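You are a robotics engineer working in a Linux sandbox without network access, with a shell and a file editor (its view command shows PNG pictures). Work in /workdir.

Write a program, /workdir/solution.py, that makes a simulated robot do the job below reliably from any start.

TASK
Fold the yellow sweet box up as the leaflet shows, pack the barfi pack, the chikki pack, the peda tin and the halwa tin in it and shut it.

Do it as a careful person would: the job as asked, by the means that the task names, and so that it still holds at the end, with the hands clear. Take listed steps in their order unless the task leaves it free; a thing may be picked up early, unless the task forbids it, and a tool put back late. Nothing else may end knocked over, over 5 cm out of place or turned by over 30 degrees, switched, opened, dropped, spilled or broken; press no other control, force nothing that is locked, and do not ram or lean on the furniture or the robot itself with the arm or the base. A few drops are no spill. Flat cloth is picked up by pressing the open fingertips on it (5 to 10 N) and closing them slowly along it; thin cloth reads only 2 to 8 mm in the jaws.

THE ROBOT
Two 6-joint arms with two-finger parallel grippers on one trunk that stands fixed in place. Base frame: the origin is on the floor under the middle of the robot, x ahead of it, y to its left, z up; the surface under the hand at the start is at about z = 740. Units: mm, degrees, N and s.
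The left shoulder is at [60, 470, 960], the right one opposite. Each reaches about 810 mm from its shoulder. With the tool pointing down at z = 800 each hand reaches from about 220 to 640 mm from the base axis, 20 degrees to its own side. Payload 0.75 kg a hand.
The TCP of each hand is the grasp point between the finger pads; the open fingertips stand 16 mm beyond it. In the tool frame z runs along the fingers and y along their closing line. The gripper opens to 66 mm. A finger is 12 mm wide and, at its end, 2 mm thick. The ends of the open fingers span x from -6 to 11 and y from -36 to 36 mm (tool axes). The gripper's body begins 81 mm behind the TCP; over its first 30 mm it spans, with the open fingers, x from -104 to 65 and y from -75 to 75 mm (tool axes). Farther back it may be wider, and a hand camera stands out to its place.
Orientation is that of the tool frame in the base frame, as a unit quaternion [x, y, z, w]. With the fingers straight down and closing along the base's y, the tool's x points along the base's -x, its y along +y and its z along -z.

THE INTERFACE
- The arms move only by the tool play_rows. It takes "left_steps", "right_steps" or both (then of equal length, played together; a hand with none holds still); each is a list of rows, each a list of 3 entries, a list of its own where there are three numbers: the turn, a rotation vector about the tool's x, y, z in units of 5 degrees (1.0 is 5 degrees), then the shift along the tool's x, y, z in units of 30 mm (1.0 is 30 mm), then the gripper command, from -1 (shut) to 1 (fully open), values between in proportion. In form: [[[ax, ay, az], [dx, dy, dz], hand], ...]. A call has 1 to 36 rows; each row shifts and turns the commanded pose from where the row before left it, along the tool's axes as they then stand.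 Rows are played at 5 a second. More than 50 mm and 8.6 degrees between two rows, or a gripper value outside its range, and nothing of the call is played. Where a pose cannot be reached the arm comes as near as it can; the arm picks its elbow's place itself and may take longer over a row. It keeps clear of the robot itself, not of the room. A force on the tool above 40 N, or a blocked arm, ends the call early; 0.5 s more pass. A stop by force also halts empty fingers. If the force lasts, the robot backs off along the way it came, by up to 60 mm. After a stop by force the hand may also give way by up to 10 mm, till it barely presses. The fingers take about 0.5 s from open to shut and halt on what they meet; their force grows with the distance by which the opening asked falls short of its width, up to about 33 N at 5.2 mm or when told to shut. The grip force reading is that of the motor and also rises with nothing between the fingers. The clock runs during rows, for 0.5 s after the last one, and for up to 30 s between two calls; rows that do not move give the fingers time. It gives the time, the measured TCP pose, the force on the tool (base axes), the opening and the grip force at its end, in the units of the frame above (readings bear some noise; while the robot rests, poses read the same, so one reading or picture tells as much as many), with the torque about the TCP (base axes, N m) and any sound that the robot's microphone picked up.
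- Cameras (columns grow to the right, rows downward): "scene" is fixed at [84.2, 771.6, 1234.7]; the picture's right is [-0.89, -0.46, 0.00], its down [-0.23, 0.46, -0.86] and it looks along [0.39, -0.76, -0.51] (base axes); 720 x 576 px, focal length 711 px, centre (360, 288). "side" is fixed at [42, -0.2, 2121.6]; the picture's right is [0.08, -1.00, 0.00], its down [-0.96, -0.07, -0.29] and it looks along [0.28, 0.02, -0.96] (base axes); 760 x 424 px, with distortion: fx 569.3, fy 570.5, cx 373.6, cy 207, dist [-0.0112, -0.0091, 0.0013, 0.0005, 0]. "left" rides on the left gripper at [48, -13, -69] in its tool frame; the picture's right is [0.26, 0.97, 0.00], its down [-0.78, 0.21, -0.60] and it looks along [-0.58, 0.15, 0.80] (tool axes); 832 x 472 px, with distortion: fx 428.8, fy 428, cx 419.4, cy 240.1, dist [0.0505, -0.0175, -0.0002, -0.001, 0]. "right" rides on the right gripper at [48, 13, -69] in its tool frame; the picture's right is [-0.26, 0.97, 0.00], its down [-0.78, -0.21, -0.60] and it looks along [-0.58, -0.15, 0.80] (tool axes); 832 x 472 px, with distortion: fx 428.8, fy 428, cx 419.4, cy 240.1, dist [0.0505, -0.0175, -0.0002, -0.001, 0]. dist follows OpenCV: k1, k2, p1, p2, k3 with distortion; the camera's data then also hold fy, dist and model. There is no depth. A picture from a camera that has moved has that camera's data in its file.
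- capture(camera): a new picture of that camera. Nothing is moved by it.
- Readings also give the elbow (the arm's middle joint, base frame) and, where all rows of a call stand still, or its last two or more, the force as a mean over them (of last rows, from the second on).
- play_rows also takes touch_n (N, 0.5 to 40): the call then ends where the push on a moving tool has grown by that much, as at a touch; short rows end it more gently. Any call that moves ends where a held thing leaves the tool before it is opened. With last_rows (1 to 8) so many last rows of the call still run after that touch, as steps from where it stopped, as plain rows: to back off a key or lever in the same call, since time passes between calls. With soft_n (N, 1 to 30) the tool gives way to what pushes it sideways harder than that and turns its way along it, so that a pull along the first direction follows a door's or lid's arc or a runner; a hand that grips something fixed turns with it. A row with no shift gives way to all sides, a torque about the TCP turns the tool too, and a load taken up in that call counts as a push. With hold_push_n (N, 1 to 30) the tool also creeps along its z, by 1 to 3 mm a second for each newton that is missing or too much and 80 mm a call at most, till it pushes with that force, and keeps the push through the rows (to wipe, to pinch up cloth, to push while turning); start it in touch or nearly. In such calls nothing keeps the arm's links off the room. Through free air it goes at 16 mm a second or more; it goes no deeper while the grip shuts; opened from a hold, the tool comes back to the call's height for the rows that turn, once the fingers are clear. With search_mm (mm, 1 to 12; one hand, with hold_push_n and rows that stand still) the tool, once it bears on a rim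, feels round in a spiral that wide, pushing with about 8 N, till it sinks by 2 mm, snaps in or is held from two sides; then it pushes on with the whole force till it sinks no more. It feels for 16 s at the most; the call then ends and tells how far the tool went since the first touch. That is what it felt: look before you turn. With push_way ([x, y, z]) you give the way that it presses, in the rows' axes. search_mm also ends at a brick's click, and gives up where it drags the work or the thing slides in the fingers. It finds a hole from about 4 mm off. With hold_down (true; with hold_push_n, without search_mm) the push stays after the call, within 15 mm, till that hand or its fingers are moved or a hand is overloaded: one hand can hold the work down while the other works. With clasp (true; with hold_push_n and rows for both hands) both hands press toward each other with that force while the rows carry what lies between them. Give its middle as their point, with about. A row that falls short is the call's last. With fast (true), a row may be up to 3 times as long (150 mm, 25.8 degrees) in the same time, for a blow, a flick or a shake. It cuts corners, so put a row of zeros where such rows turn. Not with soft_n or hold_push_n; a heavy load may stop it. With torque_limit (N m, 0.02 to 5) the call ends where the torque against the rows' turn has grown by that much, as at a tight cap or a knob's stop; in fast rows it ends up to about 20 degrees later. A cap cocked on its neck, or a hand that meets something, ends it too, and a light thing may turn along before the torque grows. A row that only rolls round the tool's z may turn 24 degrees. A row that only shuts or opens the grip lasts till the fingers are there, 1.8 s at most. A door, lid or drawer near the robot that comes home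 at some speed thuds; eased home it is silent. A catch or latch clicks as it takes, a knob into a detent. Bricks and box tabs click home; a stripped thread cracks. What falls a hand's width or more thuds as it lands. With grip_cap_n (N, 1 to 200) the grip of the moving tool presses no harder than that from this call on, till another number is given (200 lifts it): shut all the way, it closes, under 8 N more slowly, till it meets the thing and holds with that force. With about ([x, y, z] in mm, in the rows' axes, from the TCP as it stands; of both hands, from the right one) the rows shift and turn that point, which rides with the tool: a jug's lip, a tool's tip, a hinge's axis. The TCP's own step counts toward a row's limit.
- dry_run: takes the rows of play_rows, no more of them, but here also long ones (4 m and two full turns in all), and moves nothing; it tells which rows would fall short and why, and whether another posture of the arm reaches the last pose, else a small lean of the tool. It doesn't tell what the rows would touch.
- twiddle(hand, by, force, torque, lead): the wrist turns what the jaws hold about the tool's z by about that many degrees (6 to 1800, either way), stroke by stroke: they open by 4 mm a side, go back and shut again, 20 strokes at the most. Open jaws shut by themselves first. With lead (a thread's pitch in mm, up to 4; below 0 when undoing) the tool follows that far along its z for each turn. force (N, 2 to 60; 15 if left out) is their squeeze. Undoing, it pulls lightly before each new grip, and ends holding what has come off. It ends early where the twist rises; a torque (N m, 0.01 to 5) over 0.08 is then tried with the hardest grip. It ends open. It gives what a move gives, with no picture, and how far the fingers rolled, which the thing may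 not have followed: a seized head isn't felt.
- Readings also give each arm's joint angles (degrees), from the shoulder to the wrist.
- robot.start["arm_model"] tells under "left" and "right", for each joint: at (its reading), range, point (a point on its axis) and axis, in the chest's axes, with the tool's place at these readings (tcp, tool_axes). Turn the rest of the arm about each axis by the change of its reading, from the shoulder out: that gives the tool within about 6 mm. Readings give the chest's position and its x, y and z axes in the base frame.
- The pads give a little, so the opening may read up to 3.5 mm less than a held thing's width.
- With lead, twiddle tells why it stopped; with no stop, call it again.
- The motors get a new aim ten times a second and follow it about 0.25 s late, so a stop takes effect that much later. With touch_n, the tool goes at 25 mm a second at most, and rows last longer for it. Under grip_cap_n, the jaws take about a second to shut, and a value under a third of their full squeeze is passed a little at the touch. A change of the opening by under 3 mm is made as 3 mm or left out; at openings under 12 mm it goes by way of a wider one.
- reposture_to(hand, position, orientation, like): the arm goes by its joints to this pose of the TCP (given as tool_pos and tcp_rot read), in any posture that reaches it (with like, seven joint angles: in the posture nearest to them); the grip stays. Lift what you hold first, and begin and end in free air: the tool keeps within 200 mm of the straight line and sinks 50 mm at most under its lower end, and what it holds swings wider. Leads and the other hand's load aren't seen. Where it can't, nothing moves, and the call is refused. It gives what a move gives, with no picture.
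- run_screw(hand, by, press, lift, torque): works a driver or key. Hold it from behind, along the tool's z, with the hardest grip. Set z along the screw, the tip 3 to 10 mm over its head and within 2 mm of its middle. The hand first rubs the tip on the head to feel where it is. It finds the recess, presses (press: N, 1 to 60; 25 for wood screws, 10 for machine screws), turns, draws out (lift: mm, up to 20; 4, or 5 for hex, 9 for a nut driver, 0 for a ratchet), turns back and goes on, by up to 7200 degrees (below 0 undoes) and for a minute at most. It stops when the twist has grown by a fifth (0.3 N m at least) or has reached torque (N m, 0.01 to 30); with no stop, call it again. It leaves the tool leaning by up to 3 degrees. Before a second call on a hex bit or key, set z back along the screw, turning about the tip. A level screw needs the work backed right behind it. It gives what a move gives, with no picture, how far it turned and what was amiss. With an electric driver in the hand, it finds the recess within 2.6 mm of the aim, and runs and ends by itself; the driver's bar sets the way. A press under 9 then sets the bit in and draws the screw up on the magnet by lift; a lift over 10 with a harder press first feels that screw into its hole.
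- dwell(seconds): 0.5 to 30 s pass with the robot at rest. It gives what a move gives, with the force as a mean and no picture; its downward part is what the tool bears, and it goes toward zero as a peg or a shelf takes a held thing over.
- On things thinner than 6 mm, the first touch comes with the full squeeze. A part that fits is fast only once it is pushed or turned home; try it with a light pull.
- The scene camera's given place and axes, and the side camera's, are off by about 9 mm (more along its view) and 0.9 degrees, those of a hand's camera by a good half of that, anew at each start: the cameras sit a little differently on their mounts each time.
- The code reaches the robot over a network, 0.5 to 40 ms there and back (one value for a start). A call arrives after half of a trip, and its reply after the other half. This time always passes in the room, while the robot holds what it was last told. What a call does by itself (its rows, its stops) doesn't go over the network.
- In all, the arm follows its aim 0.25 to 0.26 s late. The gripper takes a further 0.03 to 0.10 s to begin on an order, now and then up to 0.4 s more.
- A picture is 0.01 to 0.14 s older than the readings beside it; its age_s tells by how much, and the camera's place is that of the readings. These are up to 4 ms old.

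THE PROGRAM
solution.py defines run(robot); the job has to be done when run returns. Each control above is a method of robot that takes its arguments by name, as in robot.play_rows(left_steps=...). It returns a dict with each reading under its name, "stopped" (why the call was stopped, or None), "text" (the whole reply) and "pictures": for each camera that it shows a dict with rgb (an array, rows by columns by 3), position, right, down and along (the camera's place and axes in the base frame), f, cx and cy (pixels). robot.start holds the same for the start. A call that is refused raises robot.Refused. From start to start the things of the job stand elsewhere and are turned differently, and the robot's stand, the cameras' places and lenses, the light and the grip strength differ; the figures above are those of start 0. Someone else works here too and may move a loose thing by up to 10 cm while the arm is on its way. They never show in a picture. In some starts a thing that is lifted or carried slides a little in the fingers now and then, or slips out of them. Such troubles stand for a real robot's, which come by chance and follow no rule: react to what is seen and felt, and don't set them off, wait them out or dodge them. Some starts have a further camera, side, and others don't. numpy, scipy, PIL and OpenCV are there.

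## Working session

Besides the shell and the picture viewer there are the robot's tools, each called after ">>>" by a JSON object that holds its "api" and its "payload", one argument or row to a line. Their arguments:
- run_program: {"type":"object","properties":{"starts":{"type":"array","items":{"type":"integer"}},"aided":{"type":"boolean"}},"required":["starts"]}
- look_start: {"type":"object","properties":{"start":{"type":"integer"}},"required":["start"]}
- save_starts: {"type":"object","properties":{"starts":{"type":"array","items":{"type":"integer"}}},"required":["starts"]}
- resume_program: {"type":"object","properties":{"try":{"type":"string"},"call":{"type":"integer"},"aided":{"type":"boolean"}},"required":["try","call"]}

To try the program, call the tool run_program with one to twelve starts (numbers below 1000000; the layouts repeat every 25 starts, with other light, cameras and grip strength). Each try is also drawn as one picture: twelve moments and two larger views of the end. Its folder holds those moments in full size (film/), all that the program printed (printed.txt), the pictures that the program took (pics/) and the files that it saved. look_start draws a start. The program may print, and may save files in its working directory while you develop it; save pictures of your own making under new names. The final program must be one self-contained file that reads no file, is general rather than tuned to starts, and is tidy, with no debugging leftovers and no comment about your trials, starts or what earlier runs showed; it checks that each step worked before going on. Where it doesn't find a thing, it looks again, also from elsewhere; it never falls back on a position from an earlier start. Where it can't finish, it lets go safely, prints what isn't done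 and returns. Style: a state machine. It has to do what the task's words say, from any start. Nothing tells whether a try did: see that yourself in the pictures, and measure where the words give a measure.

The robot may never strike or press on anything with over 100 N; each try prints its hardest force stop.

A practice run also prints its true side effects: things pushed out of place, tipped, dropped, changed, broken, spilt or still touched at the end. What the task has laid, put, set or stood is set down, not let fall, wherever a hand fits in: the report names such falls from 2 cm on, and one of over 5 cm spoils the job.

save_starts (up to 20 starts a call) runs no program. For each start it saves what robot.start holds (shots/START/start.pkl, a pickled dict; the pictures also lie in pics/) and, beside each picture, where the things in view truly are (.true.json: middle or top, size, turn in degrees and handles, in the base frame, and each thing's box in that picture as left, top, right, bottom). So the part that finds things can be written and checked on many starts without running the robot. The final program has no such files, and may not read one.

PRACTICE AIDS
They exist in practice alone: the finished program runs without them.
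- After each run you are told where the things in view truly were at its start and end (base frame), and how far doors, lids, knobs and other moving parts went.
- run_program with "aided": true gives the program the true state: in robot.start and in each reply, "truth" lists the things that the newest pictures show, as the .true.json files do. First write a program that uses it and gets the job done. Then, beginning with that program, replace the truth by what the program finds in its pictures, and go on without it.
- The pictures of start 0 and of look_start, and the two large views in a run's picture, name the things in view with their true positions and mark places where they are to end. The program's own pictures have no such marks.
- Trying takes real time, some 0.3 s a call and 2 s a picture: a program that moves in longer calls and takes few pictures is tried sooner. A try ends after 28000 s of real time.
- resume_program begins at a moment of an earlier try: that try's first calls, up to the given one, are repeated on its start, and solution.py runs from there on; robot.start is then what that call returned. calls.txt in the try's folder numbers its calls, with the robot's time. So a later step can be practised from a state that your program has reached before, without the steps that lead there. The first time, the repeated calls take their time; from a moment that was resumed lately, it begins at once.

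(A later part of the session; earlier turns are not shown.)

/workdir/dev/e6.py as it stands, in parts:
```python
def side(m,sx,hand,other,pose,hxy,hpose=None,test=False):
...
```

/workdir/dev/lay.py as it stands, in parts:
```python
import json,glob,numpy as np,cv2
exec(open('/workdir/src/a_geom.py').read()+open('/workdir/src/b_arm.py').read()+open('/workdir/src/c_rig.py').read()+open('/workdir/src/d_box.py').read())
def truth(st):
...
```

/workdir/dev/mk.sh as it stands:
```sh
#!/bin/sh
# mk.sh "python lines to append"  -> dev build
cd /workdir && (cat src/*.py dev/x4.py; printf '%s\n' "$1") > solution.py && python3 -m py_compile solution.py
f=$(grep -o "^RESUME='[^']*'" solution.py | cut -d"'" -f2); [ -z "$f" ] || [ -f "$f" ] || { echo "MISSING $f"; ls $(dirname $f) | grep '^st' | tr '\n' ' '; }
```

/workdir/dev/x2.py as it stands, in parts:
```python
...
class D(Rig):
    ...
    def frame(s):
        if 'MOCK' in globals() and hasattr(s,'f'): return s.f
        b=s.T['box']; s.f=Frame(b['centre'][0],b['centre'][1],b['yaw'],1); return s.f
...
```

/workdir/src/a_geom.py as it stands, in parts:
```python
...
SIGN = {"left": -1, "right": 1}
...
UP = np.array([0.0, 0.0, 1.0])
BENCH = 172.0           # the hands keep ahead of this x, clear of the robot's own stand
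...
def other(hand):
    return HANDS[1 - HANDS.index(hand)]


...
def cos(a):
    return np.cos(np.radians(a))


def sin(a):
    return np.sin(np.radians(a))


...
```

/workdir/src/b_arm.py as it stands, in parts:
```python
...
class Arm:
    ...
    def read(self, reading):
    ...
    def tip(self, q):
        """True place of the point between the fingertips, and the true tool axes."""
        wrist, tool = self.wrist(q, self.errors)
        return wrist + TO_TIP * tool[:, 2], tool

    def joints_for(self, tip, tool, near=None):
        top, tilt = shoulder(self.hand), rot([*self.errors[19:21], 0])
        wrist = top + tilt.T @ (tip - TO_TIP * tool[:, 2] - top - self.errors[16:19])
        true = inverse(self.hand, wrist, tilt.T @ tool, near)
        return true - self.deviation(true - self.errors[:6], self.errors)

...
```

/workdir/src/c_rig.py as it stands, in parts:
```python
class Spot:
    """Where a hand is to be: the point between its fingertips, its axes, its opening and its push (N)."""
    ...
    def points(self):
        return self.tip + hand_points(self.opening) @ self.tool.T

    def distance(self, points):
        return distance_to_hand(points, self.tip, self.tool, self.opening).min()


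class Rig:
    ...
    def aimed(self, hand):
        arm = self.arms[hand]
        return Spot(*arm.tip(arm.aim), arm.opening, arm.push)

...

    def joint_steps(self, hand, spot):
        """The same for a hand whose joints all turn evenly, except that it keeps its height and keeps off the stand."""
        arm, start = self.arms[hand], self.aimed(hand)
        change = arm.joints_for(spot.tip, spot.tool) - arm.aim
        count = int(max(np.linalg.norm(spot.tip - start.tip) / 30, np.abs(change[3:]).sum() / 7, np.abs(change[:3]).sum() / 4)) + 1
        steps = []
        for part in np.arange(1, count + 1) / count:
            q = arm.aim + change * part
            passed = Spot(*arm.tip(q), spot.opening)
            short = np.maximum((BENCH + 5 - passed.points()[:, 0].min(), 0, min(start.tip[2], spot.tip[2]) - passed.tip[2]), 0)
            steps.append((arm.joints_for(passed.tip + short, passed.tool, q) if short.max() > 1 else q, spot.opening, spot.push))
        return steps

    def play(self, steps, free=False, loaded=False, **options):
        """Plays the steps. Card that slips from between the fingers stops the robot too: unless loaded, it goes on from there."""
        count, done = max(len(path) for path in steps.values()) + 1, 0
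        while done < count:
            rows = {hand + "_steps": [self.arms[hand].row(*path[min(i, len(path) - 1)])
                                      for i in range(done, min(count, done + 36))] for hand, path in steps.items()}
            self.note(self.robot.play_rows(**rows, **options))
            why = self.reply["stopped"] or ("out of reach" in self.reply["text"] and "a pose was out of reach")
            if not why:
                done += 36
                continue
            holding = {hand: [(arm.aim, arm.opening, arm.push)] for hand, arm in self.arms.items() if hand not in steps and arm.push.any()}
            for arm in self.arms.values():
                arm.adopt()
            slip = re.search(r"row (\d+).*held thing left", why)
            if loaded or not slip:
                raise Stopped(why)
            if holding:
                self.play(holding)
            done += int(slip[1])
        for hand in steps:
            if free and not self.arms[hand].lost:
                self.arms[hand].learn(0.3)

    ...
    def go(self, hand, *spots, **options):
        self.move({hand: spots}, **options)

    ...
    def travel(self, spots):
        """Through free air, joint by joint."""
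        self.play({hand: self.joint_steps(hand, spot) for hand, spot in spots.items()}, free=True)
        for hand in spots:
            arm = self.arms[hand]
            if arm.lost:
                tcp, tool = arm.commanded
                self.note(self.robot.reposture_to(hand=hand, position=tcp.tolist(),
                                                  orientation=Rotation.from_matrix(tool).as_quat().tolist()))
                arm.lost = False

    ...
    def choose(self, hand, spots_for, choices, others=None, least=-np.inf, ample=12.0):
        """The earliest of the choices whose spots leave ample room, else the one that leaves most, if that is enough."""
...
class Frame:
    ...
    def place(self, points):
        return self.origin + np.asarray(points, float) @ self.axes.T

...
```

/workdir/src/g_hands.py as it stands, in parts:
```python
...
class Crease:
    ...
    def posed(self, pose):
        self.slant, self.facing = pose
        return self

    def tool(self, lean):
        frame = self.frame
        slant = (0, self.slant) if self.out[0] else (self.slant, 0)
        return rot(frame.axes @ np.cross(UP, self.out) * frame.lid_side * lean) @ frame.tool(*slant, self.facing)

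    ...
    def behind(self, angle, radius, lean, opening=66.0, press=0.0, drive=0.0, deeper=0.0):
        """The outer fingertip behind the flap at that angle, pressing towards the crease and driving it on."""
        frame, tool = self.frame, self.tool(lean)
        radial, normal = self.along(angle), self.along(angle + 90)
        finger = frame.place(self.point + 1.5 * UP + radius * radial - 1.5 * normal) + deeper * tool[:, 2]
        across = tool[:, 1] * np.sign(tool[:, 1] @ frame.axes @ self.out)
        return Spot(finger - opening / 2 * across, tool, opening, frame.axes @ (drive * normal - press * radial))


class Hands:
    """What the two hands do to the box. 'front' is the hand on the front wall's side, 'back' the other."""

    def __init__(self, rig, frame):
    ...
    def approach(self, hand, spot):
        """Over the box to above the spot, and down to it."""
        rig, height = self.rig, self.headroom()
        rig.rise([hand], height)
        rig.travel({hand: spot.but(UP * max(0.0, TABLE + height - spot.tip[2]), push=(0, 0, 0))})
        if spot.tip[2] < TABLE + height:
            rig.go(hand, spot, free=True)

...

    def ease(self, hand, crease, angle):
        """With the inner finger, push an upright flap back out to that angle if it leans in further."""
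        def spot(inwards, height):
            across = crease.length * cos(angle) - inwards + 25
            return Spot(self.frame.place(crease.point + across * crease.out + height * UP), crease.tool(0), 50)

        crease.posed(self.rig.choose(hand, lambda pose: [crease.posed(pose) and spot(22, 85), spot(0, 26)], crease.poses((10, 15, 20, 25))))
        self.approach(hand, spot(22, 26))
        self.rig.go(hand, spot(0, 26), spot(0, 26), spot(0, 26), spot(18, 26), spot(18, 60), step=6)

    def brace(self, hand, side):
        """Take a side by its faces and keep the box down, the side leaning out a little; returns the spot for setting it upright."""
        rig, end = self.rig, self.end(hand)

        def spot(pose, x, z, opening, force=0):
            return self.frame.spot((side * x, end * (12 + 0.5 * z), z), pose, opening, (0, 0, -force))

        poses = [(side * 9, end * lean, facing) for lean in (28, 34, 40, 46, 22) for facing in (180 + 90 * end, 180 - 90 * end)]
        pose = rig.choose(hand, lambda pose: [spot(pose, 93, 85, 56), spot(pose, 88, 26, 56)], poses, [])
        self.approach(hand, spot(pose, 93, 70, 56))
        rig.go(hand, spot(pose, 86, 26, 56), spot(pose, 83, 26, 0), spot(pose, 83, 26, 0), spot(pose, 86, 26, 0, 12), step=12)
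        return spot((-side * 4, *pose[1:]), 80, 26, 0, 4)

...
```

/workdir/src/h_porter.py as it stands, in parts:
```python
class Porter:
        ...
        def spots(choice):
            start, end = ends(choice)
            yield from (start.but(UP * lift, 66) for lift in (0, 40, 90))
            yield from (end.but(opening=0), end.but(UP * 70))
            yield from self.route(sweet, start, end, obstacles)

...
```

```bash
cd /workdir; cat src/i_job.py
```

```text
# ---------------------------------------------------------------- the job

MIDDLE = np.array([400.0, 0.0, TABLE])
FOR_WALLS, FOR_LID, FOR_PACKING = (397, -30), (400, -60), (370, 15)     # where the box is worked on: x, and y towards the lid
SIDES = {"near": -1, "far": 1}
BERTHS = ((35, -16, 0), (-36, -17, 0), (30, 37, 90), (-30, 37, 90))     # x, y and heading of each sweet in the box


class Job:
    """The states of the job. Each one does one thing, looks at what came of it and returns the state to go on with."""

    def __init__(self, robot):
        self.rig = Rig(robot)
        self.eyes = Eyes(self.rig)
        self.sweets = list_sweets()
        self.hands = self.porter = None
        self.state = self.find_blank
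        self.tries, self.doubts, self.fold_to, self.locked = Counter(), {}, {}, ()

    def work(self):
        stopped = False
        while self.state:
            try:
                if stopped:
                    self.recover()
                    stopped = False
                self.state = self.state()
            except Stopped:
                stopped = True

    def attempt(self, what, limit):
        """Counts a try, and returns how many went before it."""
        self.tries[what] += 1
        if self.tries[what] > limit:
            raise Trouble("could not " + what)
        return self.tries[what] - 1

    def recover(self):
        self.attempt("move the arms freely", 40)
        self.let_go()
        if self.porter:
            self.look()

    def let_go(self):
        for sweet in self.sweets:
            if sweet.held_by:
                self.porter.set_down(sweet)
        if self.hands:
            self.hands.let_go(HANDS)

    def stand_aside(self, hands):
        self.rig.rise(hands, 190)
        self.rig.travel({hand: Spot((380, -370 * SIGN[hand], TABLE + 230), DOWN, 66) for hand in hands})

    # ------------------------------------------------------------ looking

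    def expect(self, name, angle, doubt):
        """Notes what the next move should make of a crease, and returns its angle so far."""
        before, self.hands.angles[name], self.doubts[name] = self.hands.angles[name], angle, doubt
        return before

    def look(self):
        """Looks at the box from both ends and from the side, and finds its place and the angles of its creases."""
        hands, eyes = self.hands, self.eyes
        lengthwise = hands.frame.local(hands.surface())[:, 1]
        targets = {hands.front: min(lengthwise.min() + 130, 20), hands.back: max(lengthwise.max() - 130, -20)}
        hands.part()
        self.rig.travel({hand: eyes.spot(hand, hands.frame.place((0, y, 20)), -90 * SIGN[hand], 38, 340) for hand, y in targets.items()})
        fit = self.fit([eyes.take(name) for name in (*HANDS, "scene")])
        if fit.agreement < 0.6:
            self.attempt("make out the box", 6)
            self.stand_aside(HANDS)
            fit = max(fit, self.fit([eyes.take(name) for name in (*HANDS, "scene")]), key=lambda fit: fit.agreement)
        hands.frame, hands.angles = fit.box()
        hands.angles.update({name: 88.0 for name in EARS if hands.angles[name] > 55})      # folded in, they hardly show
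        self.doubts = {name: 40.0 for name in EARS if hands.angles[PANELS[name][0]] > 45}

    def fit(self, views):
        """The box as the views show it: as expected, else pushed out of place, else folded otherwise."""
        best = None
        for frame_doubt, least in (((8, 8, 4), 2.0), ((45, 45, 15), 2.0), ((20, 20, 8), 20.0)):
            fit = Fit(views, best.box()[0] if best else self.hands.frame, self.hands.angles, frame_doubt,
                      {name: self.doubts.get(name, least) for name in CREASES if name not in self.locked})
            fit.search()
            fit.refine()
            if not best or fit.agreement > best.agreement + 0.04:
                best = fit
            if best.agreement > 0.88:
                break
        return best

    def in_box(self, place):
        return bool(np.all(np.abs(self.hands.frame.local(np.r_[place, 0])[:2]) < (68, 56))) and self.hands.angles["front"] > 60

    def peer(self, sweet, place, distance):
        """What a hand's camera finds of the sweet when it looks at that place."""
        hand, inside = hand_for(sweet.place if sweet.place is not None and abs(place[1]) < 130 else place), self.in_box(place)
        target = np.r_[place, TABLE + 12]
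        away = shoulder(hand) - target
        bearing = np.degrees(np.arctan2(away[1], away[0]))
        sights = [(bearing + turn, slope, distance + more) for slope in ((12, 20) if inside else (35, 20, 50))
                  for more in (0, 60) for turn in (0, 30, -30, 60, -60, 90, -90, 120, -120)]
        sight = self.rig.choose(hand, lambda sight: [self.eyes.spot(hand, target, *sight)], sights,
                                [self.porter.obstacles(None), self.rig.aimed(other(hand)).points()])
        self.hands.approach(hand, self.eyes.spot(hand, target, *sight))
        return sweet.finds(self.eyes.take(hand), CARD * inside)

    def likely_places(self, sweet):
        if sweet.place is not None:
            yield sweet.place, 200
        self.stand_aside(HANDS)
        for miss, pose in sweet.finds(self.eyes.take("scene"))[:2]:
            if miss < 12:
                yield pose[:2], 200
        yield self.hands.frame.origin[:2], 260
        for y, x in itertools.product((380, -380, 150, -150), (340, 560)):
            yield np.array([x, y], float), 330

    def locate(self, sweet):
        """Finds the sweet from close by: where it was, else where the fixed camera shows it, else anywhere on the table."""
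        for place, distance in self.likely_places(sweet):
            for _ in range(3):
                finds = self.peer(sweet, place, distance)
                if not finds or finds[0][0] > 9:
                    break
                miss, pose = finds[0]
                if miss < (6 if self.in_box(place) else 3) and np.linalg.norm(pose[:2] - place) < 30:
                    sweet.place, sweet.yaw, sweet.packed = pose[:2], pose[2], self.in_box(pose[:2])
                    return
                place, distance = pose[:2], 200
        raise Trouble("could not find the " + sweet.name)

    # ------------------------------------------------------------ keeping the place of work in order

    def station(self, place):
        return Frame(place[0], place[1] * self.hands.frame.lid_side, 0.0, self.hands.frame.lid_side)

    def in_the_way(self, sweet, place):
        """Whether a sweet at that place would be met by the box, or by the fingers that work along its edges."""
        hands, walls = self.hands, self.station(FOR_WALLS)
        zones = [(surface(self.station(FOR_PACKING), {"front": 90, "top": 90, "inner": 90}), 22)]
        if hands.angles["front"] < 60:
            zones += [(surface(walls, {}), 38)] + [(surface(hands.frame.towards(walls, part), {}), 4) for part in np.linspace(0.1, 0.9, 9)]
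        return any(np.linalg.norm(points[:, :2] - place, axis=1).min() < sweet.radius + margin for points, margin in zones)

    def put_by(self, sweet):
        """Takes the sweet to a free place beside the work that is easy to reach."""
        side = np.sign(sweet.place[1])
        places = [np.array([x, side * y]) for x in range(350, 560, 25) for y in range(290, 420, 20)]
        places = [place for place in places if not self.in_the_way(sweet, place) and not self.in_the_way(sweet, place - (0, 10 * side))
                  and all(np.linalg.norm(place - each.place) > 100 for each in self.sweets if each is not sweet)]
        places.sort(key=lambda place: np.linalg.norm(place - sweet.place))
        leans = [(0, 0)] + [(along, across) for lean in (8, 16, 24, 32) for along in (lean, -lean) for across in (0, 6, -6)]
        plan = self.porter.plan(sweet, [(place, None) for place in places[:1]], leans, 0.0)
        if plan:
            self.porter.carry(sweet, plan)
        else:
            self.porter.draw_in(sweet)

    def settled(self, station):
        """True if the box stands at that station with no sweet in its way; else does one thing about it."""
        hands, goal = self.hands, self.station(station)
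        for sweet in self.sweets:
            if not sweet.packed and self.in_the_way(sweet, sweet.place) and self.tries["clear the " + sweet.name] < 4:
                self.attempt("clear the " + sweet.name, 4)
                self.locate(sweet)
                if self.in_the_way(sweet, sweet.place):
                    self.put_by(sweet)
                    self.locate(sweet)
                self.look()
                return False
        move, slack = (hands.slide, (10, 10, 4)) if hands.angles["front"] > 80 else (hands.drag, (12, 20, 6))
        leniency = 1 + self.tries["bring the box to its place of work"] / 12
        if np.all(np.abs([*(hands.frame.origin - goal.origin)[:2], hands.frame.yaw]) < leniency * np.array(slack)):
            return True
        self.attempt("bring the box to its place of work", 20)
        move(goal)
        hands.frame = goal
        self.look()
        return False

    def prised(self, hand, names, point, out, length, held_at):
        """True if these creases stand open enough for a finger to get behind the flap; else prises it up."""
        if sum(self.hands.angles[name] for name in names) > 12:
            return True
        tilts = (1.3, 1.3, 0.5, 2.1)
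        tilt = tilts[self.attempt("prise up the " + names[0], 9) % len(tilts)]
        for name in names:
            self.expect(name, 24 / len(names), 12)
        self.hands.hold(other(hand), 0, held_at, (40, 34, 28))
        self.hands.prise(hand, Crease(self.hands.frame, point, out, length), tilt)
        self.look()
        return False

    def inner_wall_prised(self):
        return self.hands.angles["front"] > 12 or self.prised(self.hands.front, ["inner", "top"], (0, -125.5), (0, -1), 51.5, 100)

    def fold(self, hand, name, crease, rest, first_to, *how):
        """Folds a flap over so that it comes to rest at about the angle 'rest'; further than before, if it fell short."""
        self.attempt("fold the " + name, 5)
        angle = self.expect(name, rest, 30)
        to = min(self.fold_to[name] + 1.3 * (rest - angle), 172) if name in self.fold_to and angle > rest - 20 else first_to
        self.fold_to[name] = to
        self.hands.fold(hand, crease, angle, to, *how)

    # ------------------------------------------------------------ states

    def find_blank(self):
        self.attempt("find the flat box", 4)
        self.stand_aside(HANDS)
        views, fits = [self.eyes.take("scene", (0.01, 0.01))], []
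        if self.tries["find the flat box"] > 2:
            self.rig.travel({hand: self.eyes.spot(hand, MIDDLE, -90 * SIGN[hand], 38, 420) for hand in HANDS})
            views = [self.eyes.take(hand, (8, 3)) for hand in HANDS]
        for lid_side in (1, -1):
            guesses = [Fit(views, Frame(*MIDDLE[:2], yaw, lid_side), {}, (70, 70, 25), {}) for yaw in (-60, 0, 60)]
            fits.append(min(guesses, key=Fit.search).refine())
        best = max(fits, key=lambda fit: fit.agreement)
        if best.agreement < 0.65:
            return self.find_blank
        self.hands = Hands(self.rig, best.box()[0])
        return self.calibrate

    def calibrate(self):
        """Pictures of the flat blank from many sides tell how far the arms and cameras are off their readings."""
        rig, eyes, frame, sightings = self.rig, self.eyes, self.hands.frame, []
        for hand in HANDS:
            for spot in eyes.survey(hand, frame, 14):
                rig.travel({hand: spot})
                seen = sighting(eyes.take(hand, (15, 4)), frame)
                if seen:
                    sightings.append((hand, rig.arms[hand].q, *seen))
            self.stand_aside([hand])
        view = eyes.take("scene", (0.01, 0.01))
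        check = Fit([view], frame, {}, (40, 40, 15), {})
        check.search()
        moved = np.linalg.norm(check.refine().box()[0].origin - frame.origin) > 4 and self.tries["find the flat box"] < 3
        if moved or min(sum(seen[0] == hand for seen in sightings) for hand in HANDS) < 8:
            return self.find_blank
        self.hands.frame = eyes.calibrate(sightings, frame, view)
        return self.find_sweets

    def find_sweets(self):
        view = self.eyes.take("scene")
        self.porter = Porter(self.hands, self.eyes, self.sweets, find_leaflet(view))
        for sweet in self.sweets:
            sweet.place = next((pose[:2] for miss, pose in sweet.finds(view) if miss < 12), None)
        for sweet in self.sweets:
            self.locate(sweet)
        self.look()
        return self.fold_sides

    def fold_sides(self):
        hands = self.hands
        if not (self.settled(FOR_WALLS) and self.inner_wall_prised()
                and all(self.prised(hands.front, [name + " side"], (81.6 * side, -45), (side, 0), 51, 58) for name, side in SIDES.items())):
            return self.fold_sides
        low = {name + " side": side for name, side in SIDES.items() if hands.angles[name + " side"] < 86}
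        if not low:
            return self.fold_ears
        hands.hold(hands.back, 0, 45)
        for name, side in low.items():
            self.fold(hands.front, name, Crease(hands.frame, (81.6 * side, -25), (side, 0), 51), 91, 157, (-10, -15, -20, -25), 8, 9)
        self.look()
        return self.fold_sides

    def fold_ears(self):
        for side, end in (("far", "front"), ("near", "front"), ("near", "back"), ("far", "back")):
            name = "%s %s ear" % (side, end)
            if self.hands.angles[name] < 55:
                if self.settled(FOR_WALLS):
                    self.attempt("fold the " + name, 4)
                    self.expect(name, 88, 40)
                    self.hands.fold_ear(SIDES[side], 1 if end == "back" else -1)
                    self.look()
                return self.fold_ears
        return self.roll_front

    def roll_front(self):
        hands = self.hands
        if hands.angles["front"] > 84 and (self.rig.clicks or self.tries["lock the front wall"] > 3):
            self.locked = ("front", "top", "inner", "near front ear", "far front ear")
            hands.angles.update(dict.fromkeys(self.locked, 90.0))
            return self.fold_wings
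        if min(hands.angles[name + " side"] for name in SIDES) < 75 or min(hands.angles[name] for name in EARS) < 55:
            return self.fold_sides
        if self.settled(FOR_WALLS) and self.inner_wall_prised():
            self.attempt("lock the front wall", 7)
            self.rig.clicks = 0
            try:
                hands.roll()
                hands.seat()
            finally:
                for name, sprung in (("front", 52), ("top", 25), ("inner", 80)):
                    self.expect(name, 90 if self.rig.clicks else sprung, 30)
            self.look()
        return self.roll_front

    def fold_wings(self):
        hands = self.hands
        wings = {name + " wing": side for name, side in SIDES.items()}
        low = [name for name in wings if hands.angles[name] < 89]
        high = [name for name in wings if hands.angles[name] > 100 and self.tries["ease the " + name] < 3]
        if not low and not high and hands.angles["flap"] > 48:
            return self.raise_lid
        if (self.settled(FOR_LID) and all(self.prised(hands.back, [name], (77.1 * wings[name], 204), (wings[name], 0), 42.5, 100) for name in low)
                and self.prised(hands.back, ["flap"], (0, 255.6), (0, 1), 42.2, 40)):
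            hands.hold(hands.front, 0, 140, (28, 22, 34))
            for name in low + high:
                crease = Crease(hands.frame, (77.1 * wings[name], 208), (wings[name], 0), 42.5)
                if name in low:
                    self.fold(hands.back, name, crease, 96, 156, (10, 15, 20, 25), 8, 5)
                self.expect(name, 95, 20)
                hands.ease(hands.back, crease, 95 if name in low else 90 - 8 * self.attempt("ease the " + name, 3))
            if hands.angles["flap"] <= 48:
                self.fold(hands.back, "flap", Crease(hands.frame, (0, 255.6), (0, 1), 42.2), 58, 112, (0, -8, 8, -16, 16), 3, 4)
            self.look()
        return self.fold_wings

    def raise_lid(self):
        if self.hands.angles["back"] > 18:
            return self.pack
        if self.settled(FOR_PACKING):
            self.attempt("raise the lid", 4)
            try:
                self.hands.raise_lid()
            finally:
                self.expect("back", 30, 15)
                self.expect("lid", 2, 6)
            self.look()
        return self.raise_lid

    def pack(self):
        for sweet, (x, y, turn) in zip(self.sweets, BERTHS):
            if not sweet.packed:
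                self.locate(sweet)
                if not sweet.packed:
                    self.attempt("pack the " + sweet.name, 7)
                    frame = self.hands.frame
                    plan = self.porter.plan(sweet, [(frame.place((x, y, 0))[:2], frame.yaw + turn)],
                                            [(along, 0) for along in (0, -8, 8, -16, 16, -24, 24)], CARD)
                    self.stand_aside([other(hand_for(sweet.place))])
                    if plan:
                        self.porter.carry(sweet, plan)
                    else:
                        self.put_by(sweet)
                    self.look()
                return self.pack
        return self.shut

    def shut(self):
        angles = self.hands.angles
        if angles["back"] > 82 and angles["lid"] > 84:
            self.stand_aside(HANDS)
            return None
        if self.settled(FOR_PACKING):
            self.attempt("shut the lid", 4)
            try:
                self.hands.shut()
            finally:
                for name in ("back", "lid", "flap"):
                    self.expect(name, 90, 30)
            self.rig.wait(5)
            self.look()
        return self.shut


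def run(robot):
    job = Job(robot)
    try:
        job.work()
    except (Trouble, robot.Refused) as trouble:
        print("Stopped in the step '%s': %s." % (job.state.__name__.replace("_", " "), trouble))
        print("Not packed: %s. The box is not shut." % (", ".join(sweet.name for sweet in job.sweets if not sweet.packed) or "nothing"))
        try:
            job.let_go()
            job.stand_aside(HANDS)
        except (Stopped, robot.Refused):
            print("The hands could not be taken clear.")
    else:
        print("The box is folded, packed and shut.")
```

```bash
cd /workdir; cat dev/mock.py; sh dev/mk.sh ""; for s in 0 13; do python3 dev/mock.py $s | tail -20; done
```

```text
"""Offline stand-in that only follows rows; used to check reach and clearance before a real try."""
import sys, pickle, json, glob, numpy as np, os
from scipy.spatial.transform import Rotation as Rot
class Mock:
    class Refused(Exception): pass
    def __init__(s,st,G):
        s.G=G; s.start=pickle.load(open(f'/workdir/shots/{st}/start.pkl','rb')); T={}
        for f in glob.glob(f'/workdir/shots/{st}/pics/*.true.json'):
            for t in json.load(open(f))['things']: T[t['name']]=t
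        s.start['truth']=list(T.values()); s.r=dict(s.start)
        s.cmd={h:(np.array(s.r[h+'_tool_pos']),Rot.from_quat(s.r[h+'_tcp_rot']).as_matrix()) for h in('left','right')}
    def play_rows(s,left_steps=None,right_steps=None,**kw):
        s.r=dict(s.r,text='',truth=[],stopped=None)
        for h,rows in (('left',left_steps),('right',right_steps)):
            p,R=s.cmd[h]
            for a,d,g in rows or []:
                if np.linalg.norm(a)*5>8.6 and not (np.linalg.norm(a[:2])<1e-3) or np.linalg.norm(d)*30>50: print('ROW TOO LONG',h,a,d)
                p=p+R@np.array(d)*30; R=R@Rot.from_rotvec(np.radians(a)*5).as_matrix(); s.r[h+'_width']=33*(g+1)
            s.cmd[h]=p,R; q=s.G['inverse'](h,p-199.7*R[:,2],R)
            s.r[h+'_tool_pos']=p; s.r[h+'_tcp_rot']=Rot.from_matrix(R).as_quat(); s.r[h+'_joint angles']=np.insert(q,2,0)
        return s.r
    def reposture_to(s,**k): return s.r
    def dwell(s,seconds): return s.r
    def capture(s,camera): return {'truth':[],'pictures':{}}
if __name__=='__main__':
    os.chdir('/tmp'); G={}; exec(open('/workdir/solution.py').read(),G); G['MOCK']=True; G['run'](Mock(int(sys.argv[1]),G))
  !call 231 hands -4 table 46 margin 16 x 249 leaflet 128 push_up approach travel
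pick put_by peda tin [728. 275.] [641.6 300.2]
DONE 373 t=0 {'bring the box to its place of work': 3, 'pack the peda tin': 2}
pick put_by chikki pack [ 358. -345.] [ 400. -390.]
  !call 245 hands -4 table 46 margin 16 x 249 leaflet 107 push_up approach travel
DONE 380 t=0 {'bring the box to its place of work': 3}
```

```bash
cd /workdir; python3 - <<'E'
import re
p='src/c_rig.py'; s=open(p).read()
old=s[s.index('    def joint_steps('):s.index('    def play(')]
new='''    def joint_steps(self, hand, spot, swerve):
        """The same for a hand whose joints all turn evenly, except that it keeps its height, keeps off the stand
        and swerves that far to its own side."""
        arm, start = self.arms[hand], self.aimed(hand)
        change = arm.joints_for(spot.tip, spot.tool) - arm.aim
        count = int(max(np.linalg.norm(spot.tip - start.tip) / 30, np.abs(change[3:]).sum() / 7, np.abs(change[:3]).sum() / 4)) + 1
        count, steps = count + swerve // 15, []
        for part in np.arange(1, count + 1) / count:
            q = arm.aim + change * part
            passed = Spot(*arm.tip(q), spot.opening)
            shift = np.maximum((BENCH + 5 - passed.points()[:, 0].min(), 0, min(start.tip[2], spot.tip[2]) - passed.tip[2]), 0)
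            shift[1] = -SIGN[hand] * swerve * sin(180 * part)
            steps.append((arm.joints_for(passed.tip + shift, passed.tool, q) if np.abs(shift).max() > 1 else q, spot.opening, spot.push))
        return steps

    def steps_past(self, hand, spot):
        """Joint steps that swerve no more than it takes to keep off the other hand."""
        resting = self.aimed(other(hand)).points()
        least = min(12.0, spot.distance(resting) - 3, self.aimed(hand).distance(resting) - 3)
        for swerve in (0, 30, 60, 90):
            steps = self.joint_steps(hand, spot, swerve)
            if all(Spot(*self.arms[hand].tip(q), opening).distance(resting) > least for q, opening, _ in steps):
                break
        return steps

'''
s=s.replace(old,new)
s=s.replace('''        self.play({hand: self.joint_steps(hand, spot) for hand, spot in spots.items()}, free=True)
''','''        self.play({hand: self.joint_steps(hand, spot, 0) if len(spots) > 1 else self.steps_past(hand, spot)
                   for hand, spot in spots.items()}, free=True)
''')
open(p,'w').write(s)
p='src/g_hands.py'; s=open(p).read()
old=s[s.index('    def ease('):s.index('    def brace(')]
new='''    def ease(self, hand, crease, angle):
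        """With the inner finger, push an upright flap back out to that angle if it leans in further."""
        poses = [(crease.slant, crease.facing)] * bool(crease.slant) + crease.poses((10, 15, 20, 25))
        crease.posed(self.rig.choose(hand, lambda pose: [crease.posed(pose).before(angle, 22, 85), crease.before(angle, 0, 26)], poses))
        self.approach(hand, crease.before(angle, 22, 26))
        self.rig.go(hand, *[crease.before(angle, 0, 26)] * 3, crease.before(angle, 18, 26), crease.before(angle, 18, 60), step=6)

'''
s=s.replace(old,new)
s=s.replace('''        return Spot(finger - opening / 2 * across, tool, opening, frame.axes @ (drive * normal - press * radial))
''','''        return Spot(finger - opening / 2 * across, tool, opening, frame.axes @ (drive * normal - press * radial))

    def before(self, angle, gap, height):
        """The inner fingertip at that height, and that far short of the edge of the flap standing at that angle."""
        return Spot(self.frame.place(self.point + (self.length * cos(angle) - gap + 25) * self.out + height * UP), self.tool(0), 50)
''')
open(p,'w').write(s)
E
sh dev/mk.sh ""; for s in 0 13 1 5; do python3 dev/mock.py $s | tail -20; done
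```

```text
pick put_by peda tin [728. 275.] [641.6 300.2]
DONE 373 t=0 {'bring the box to its place of work': 3, 'pack the peda tin': 2}
pick put_by chikki pack [ 358. -345.] [ 400. -390.]
DONE 380 t=0 {'bring the box to its place of work': 3}
pick put_by peda tin [383. 247.] [350. 290.]
DONE 380 t=0 {'bring the box to its place of work': 3}
pick put_by halwa tin [342. 288.] [350. 370.]
DONE 375 t=0 {'bring the box to its place of work': 3}
```

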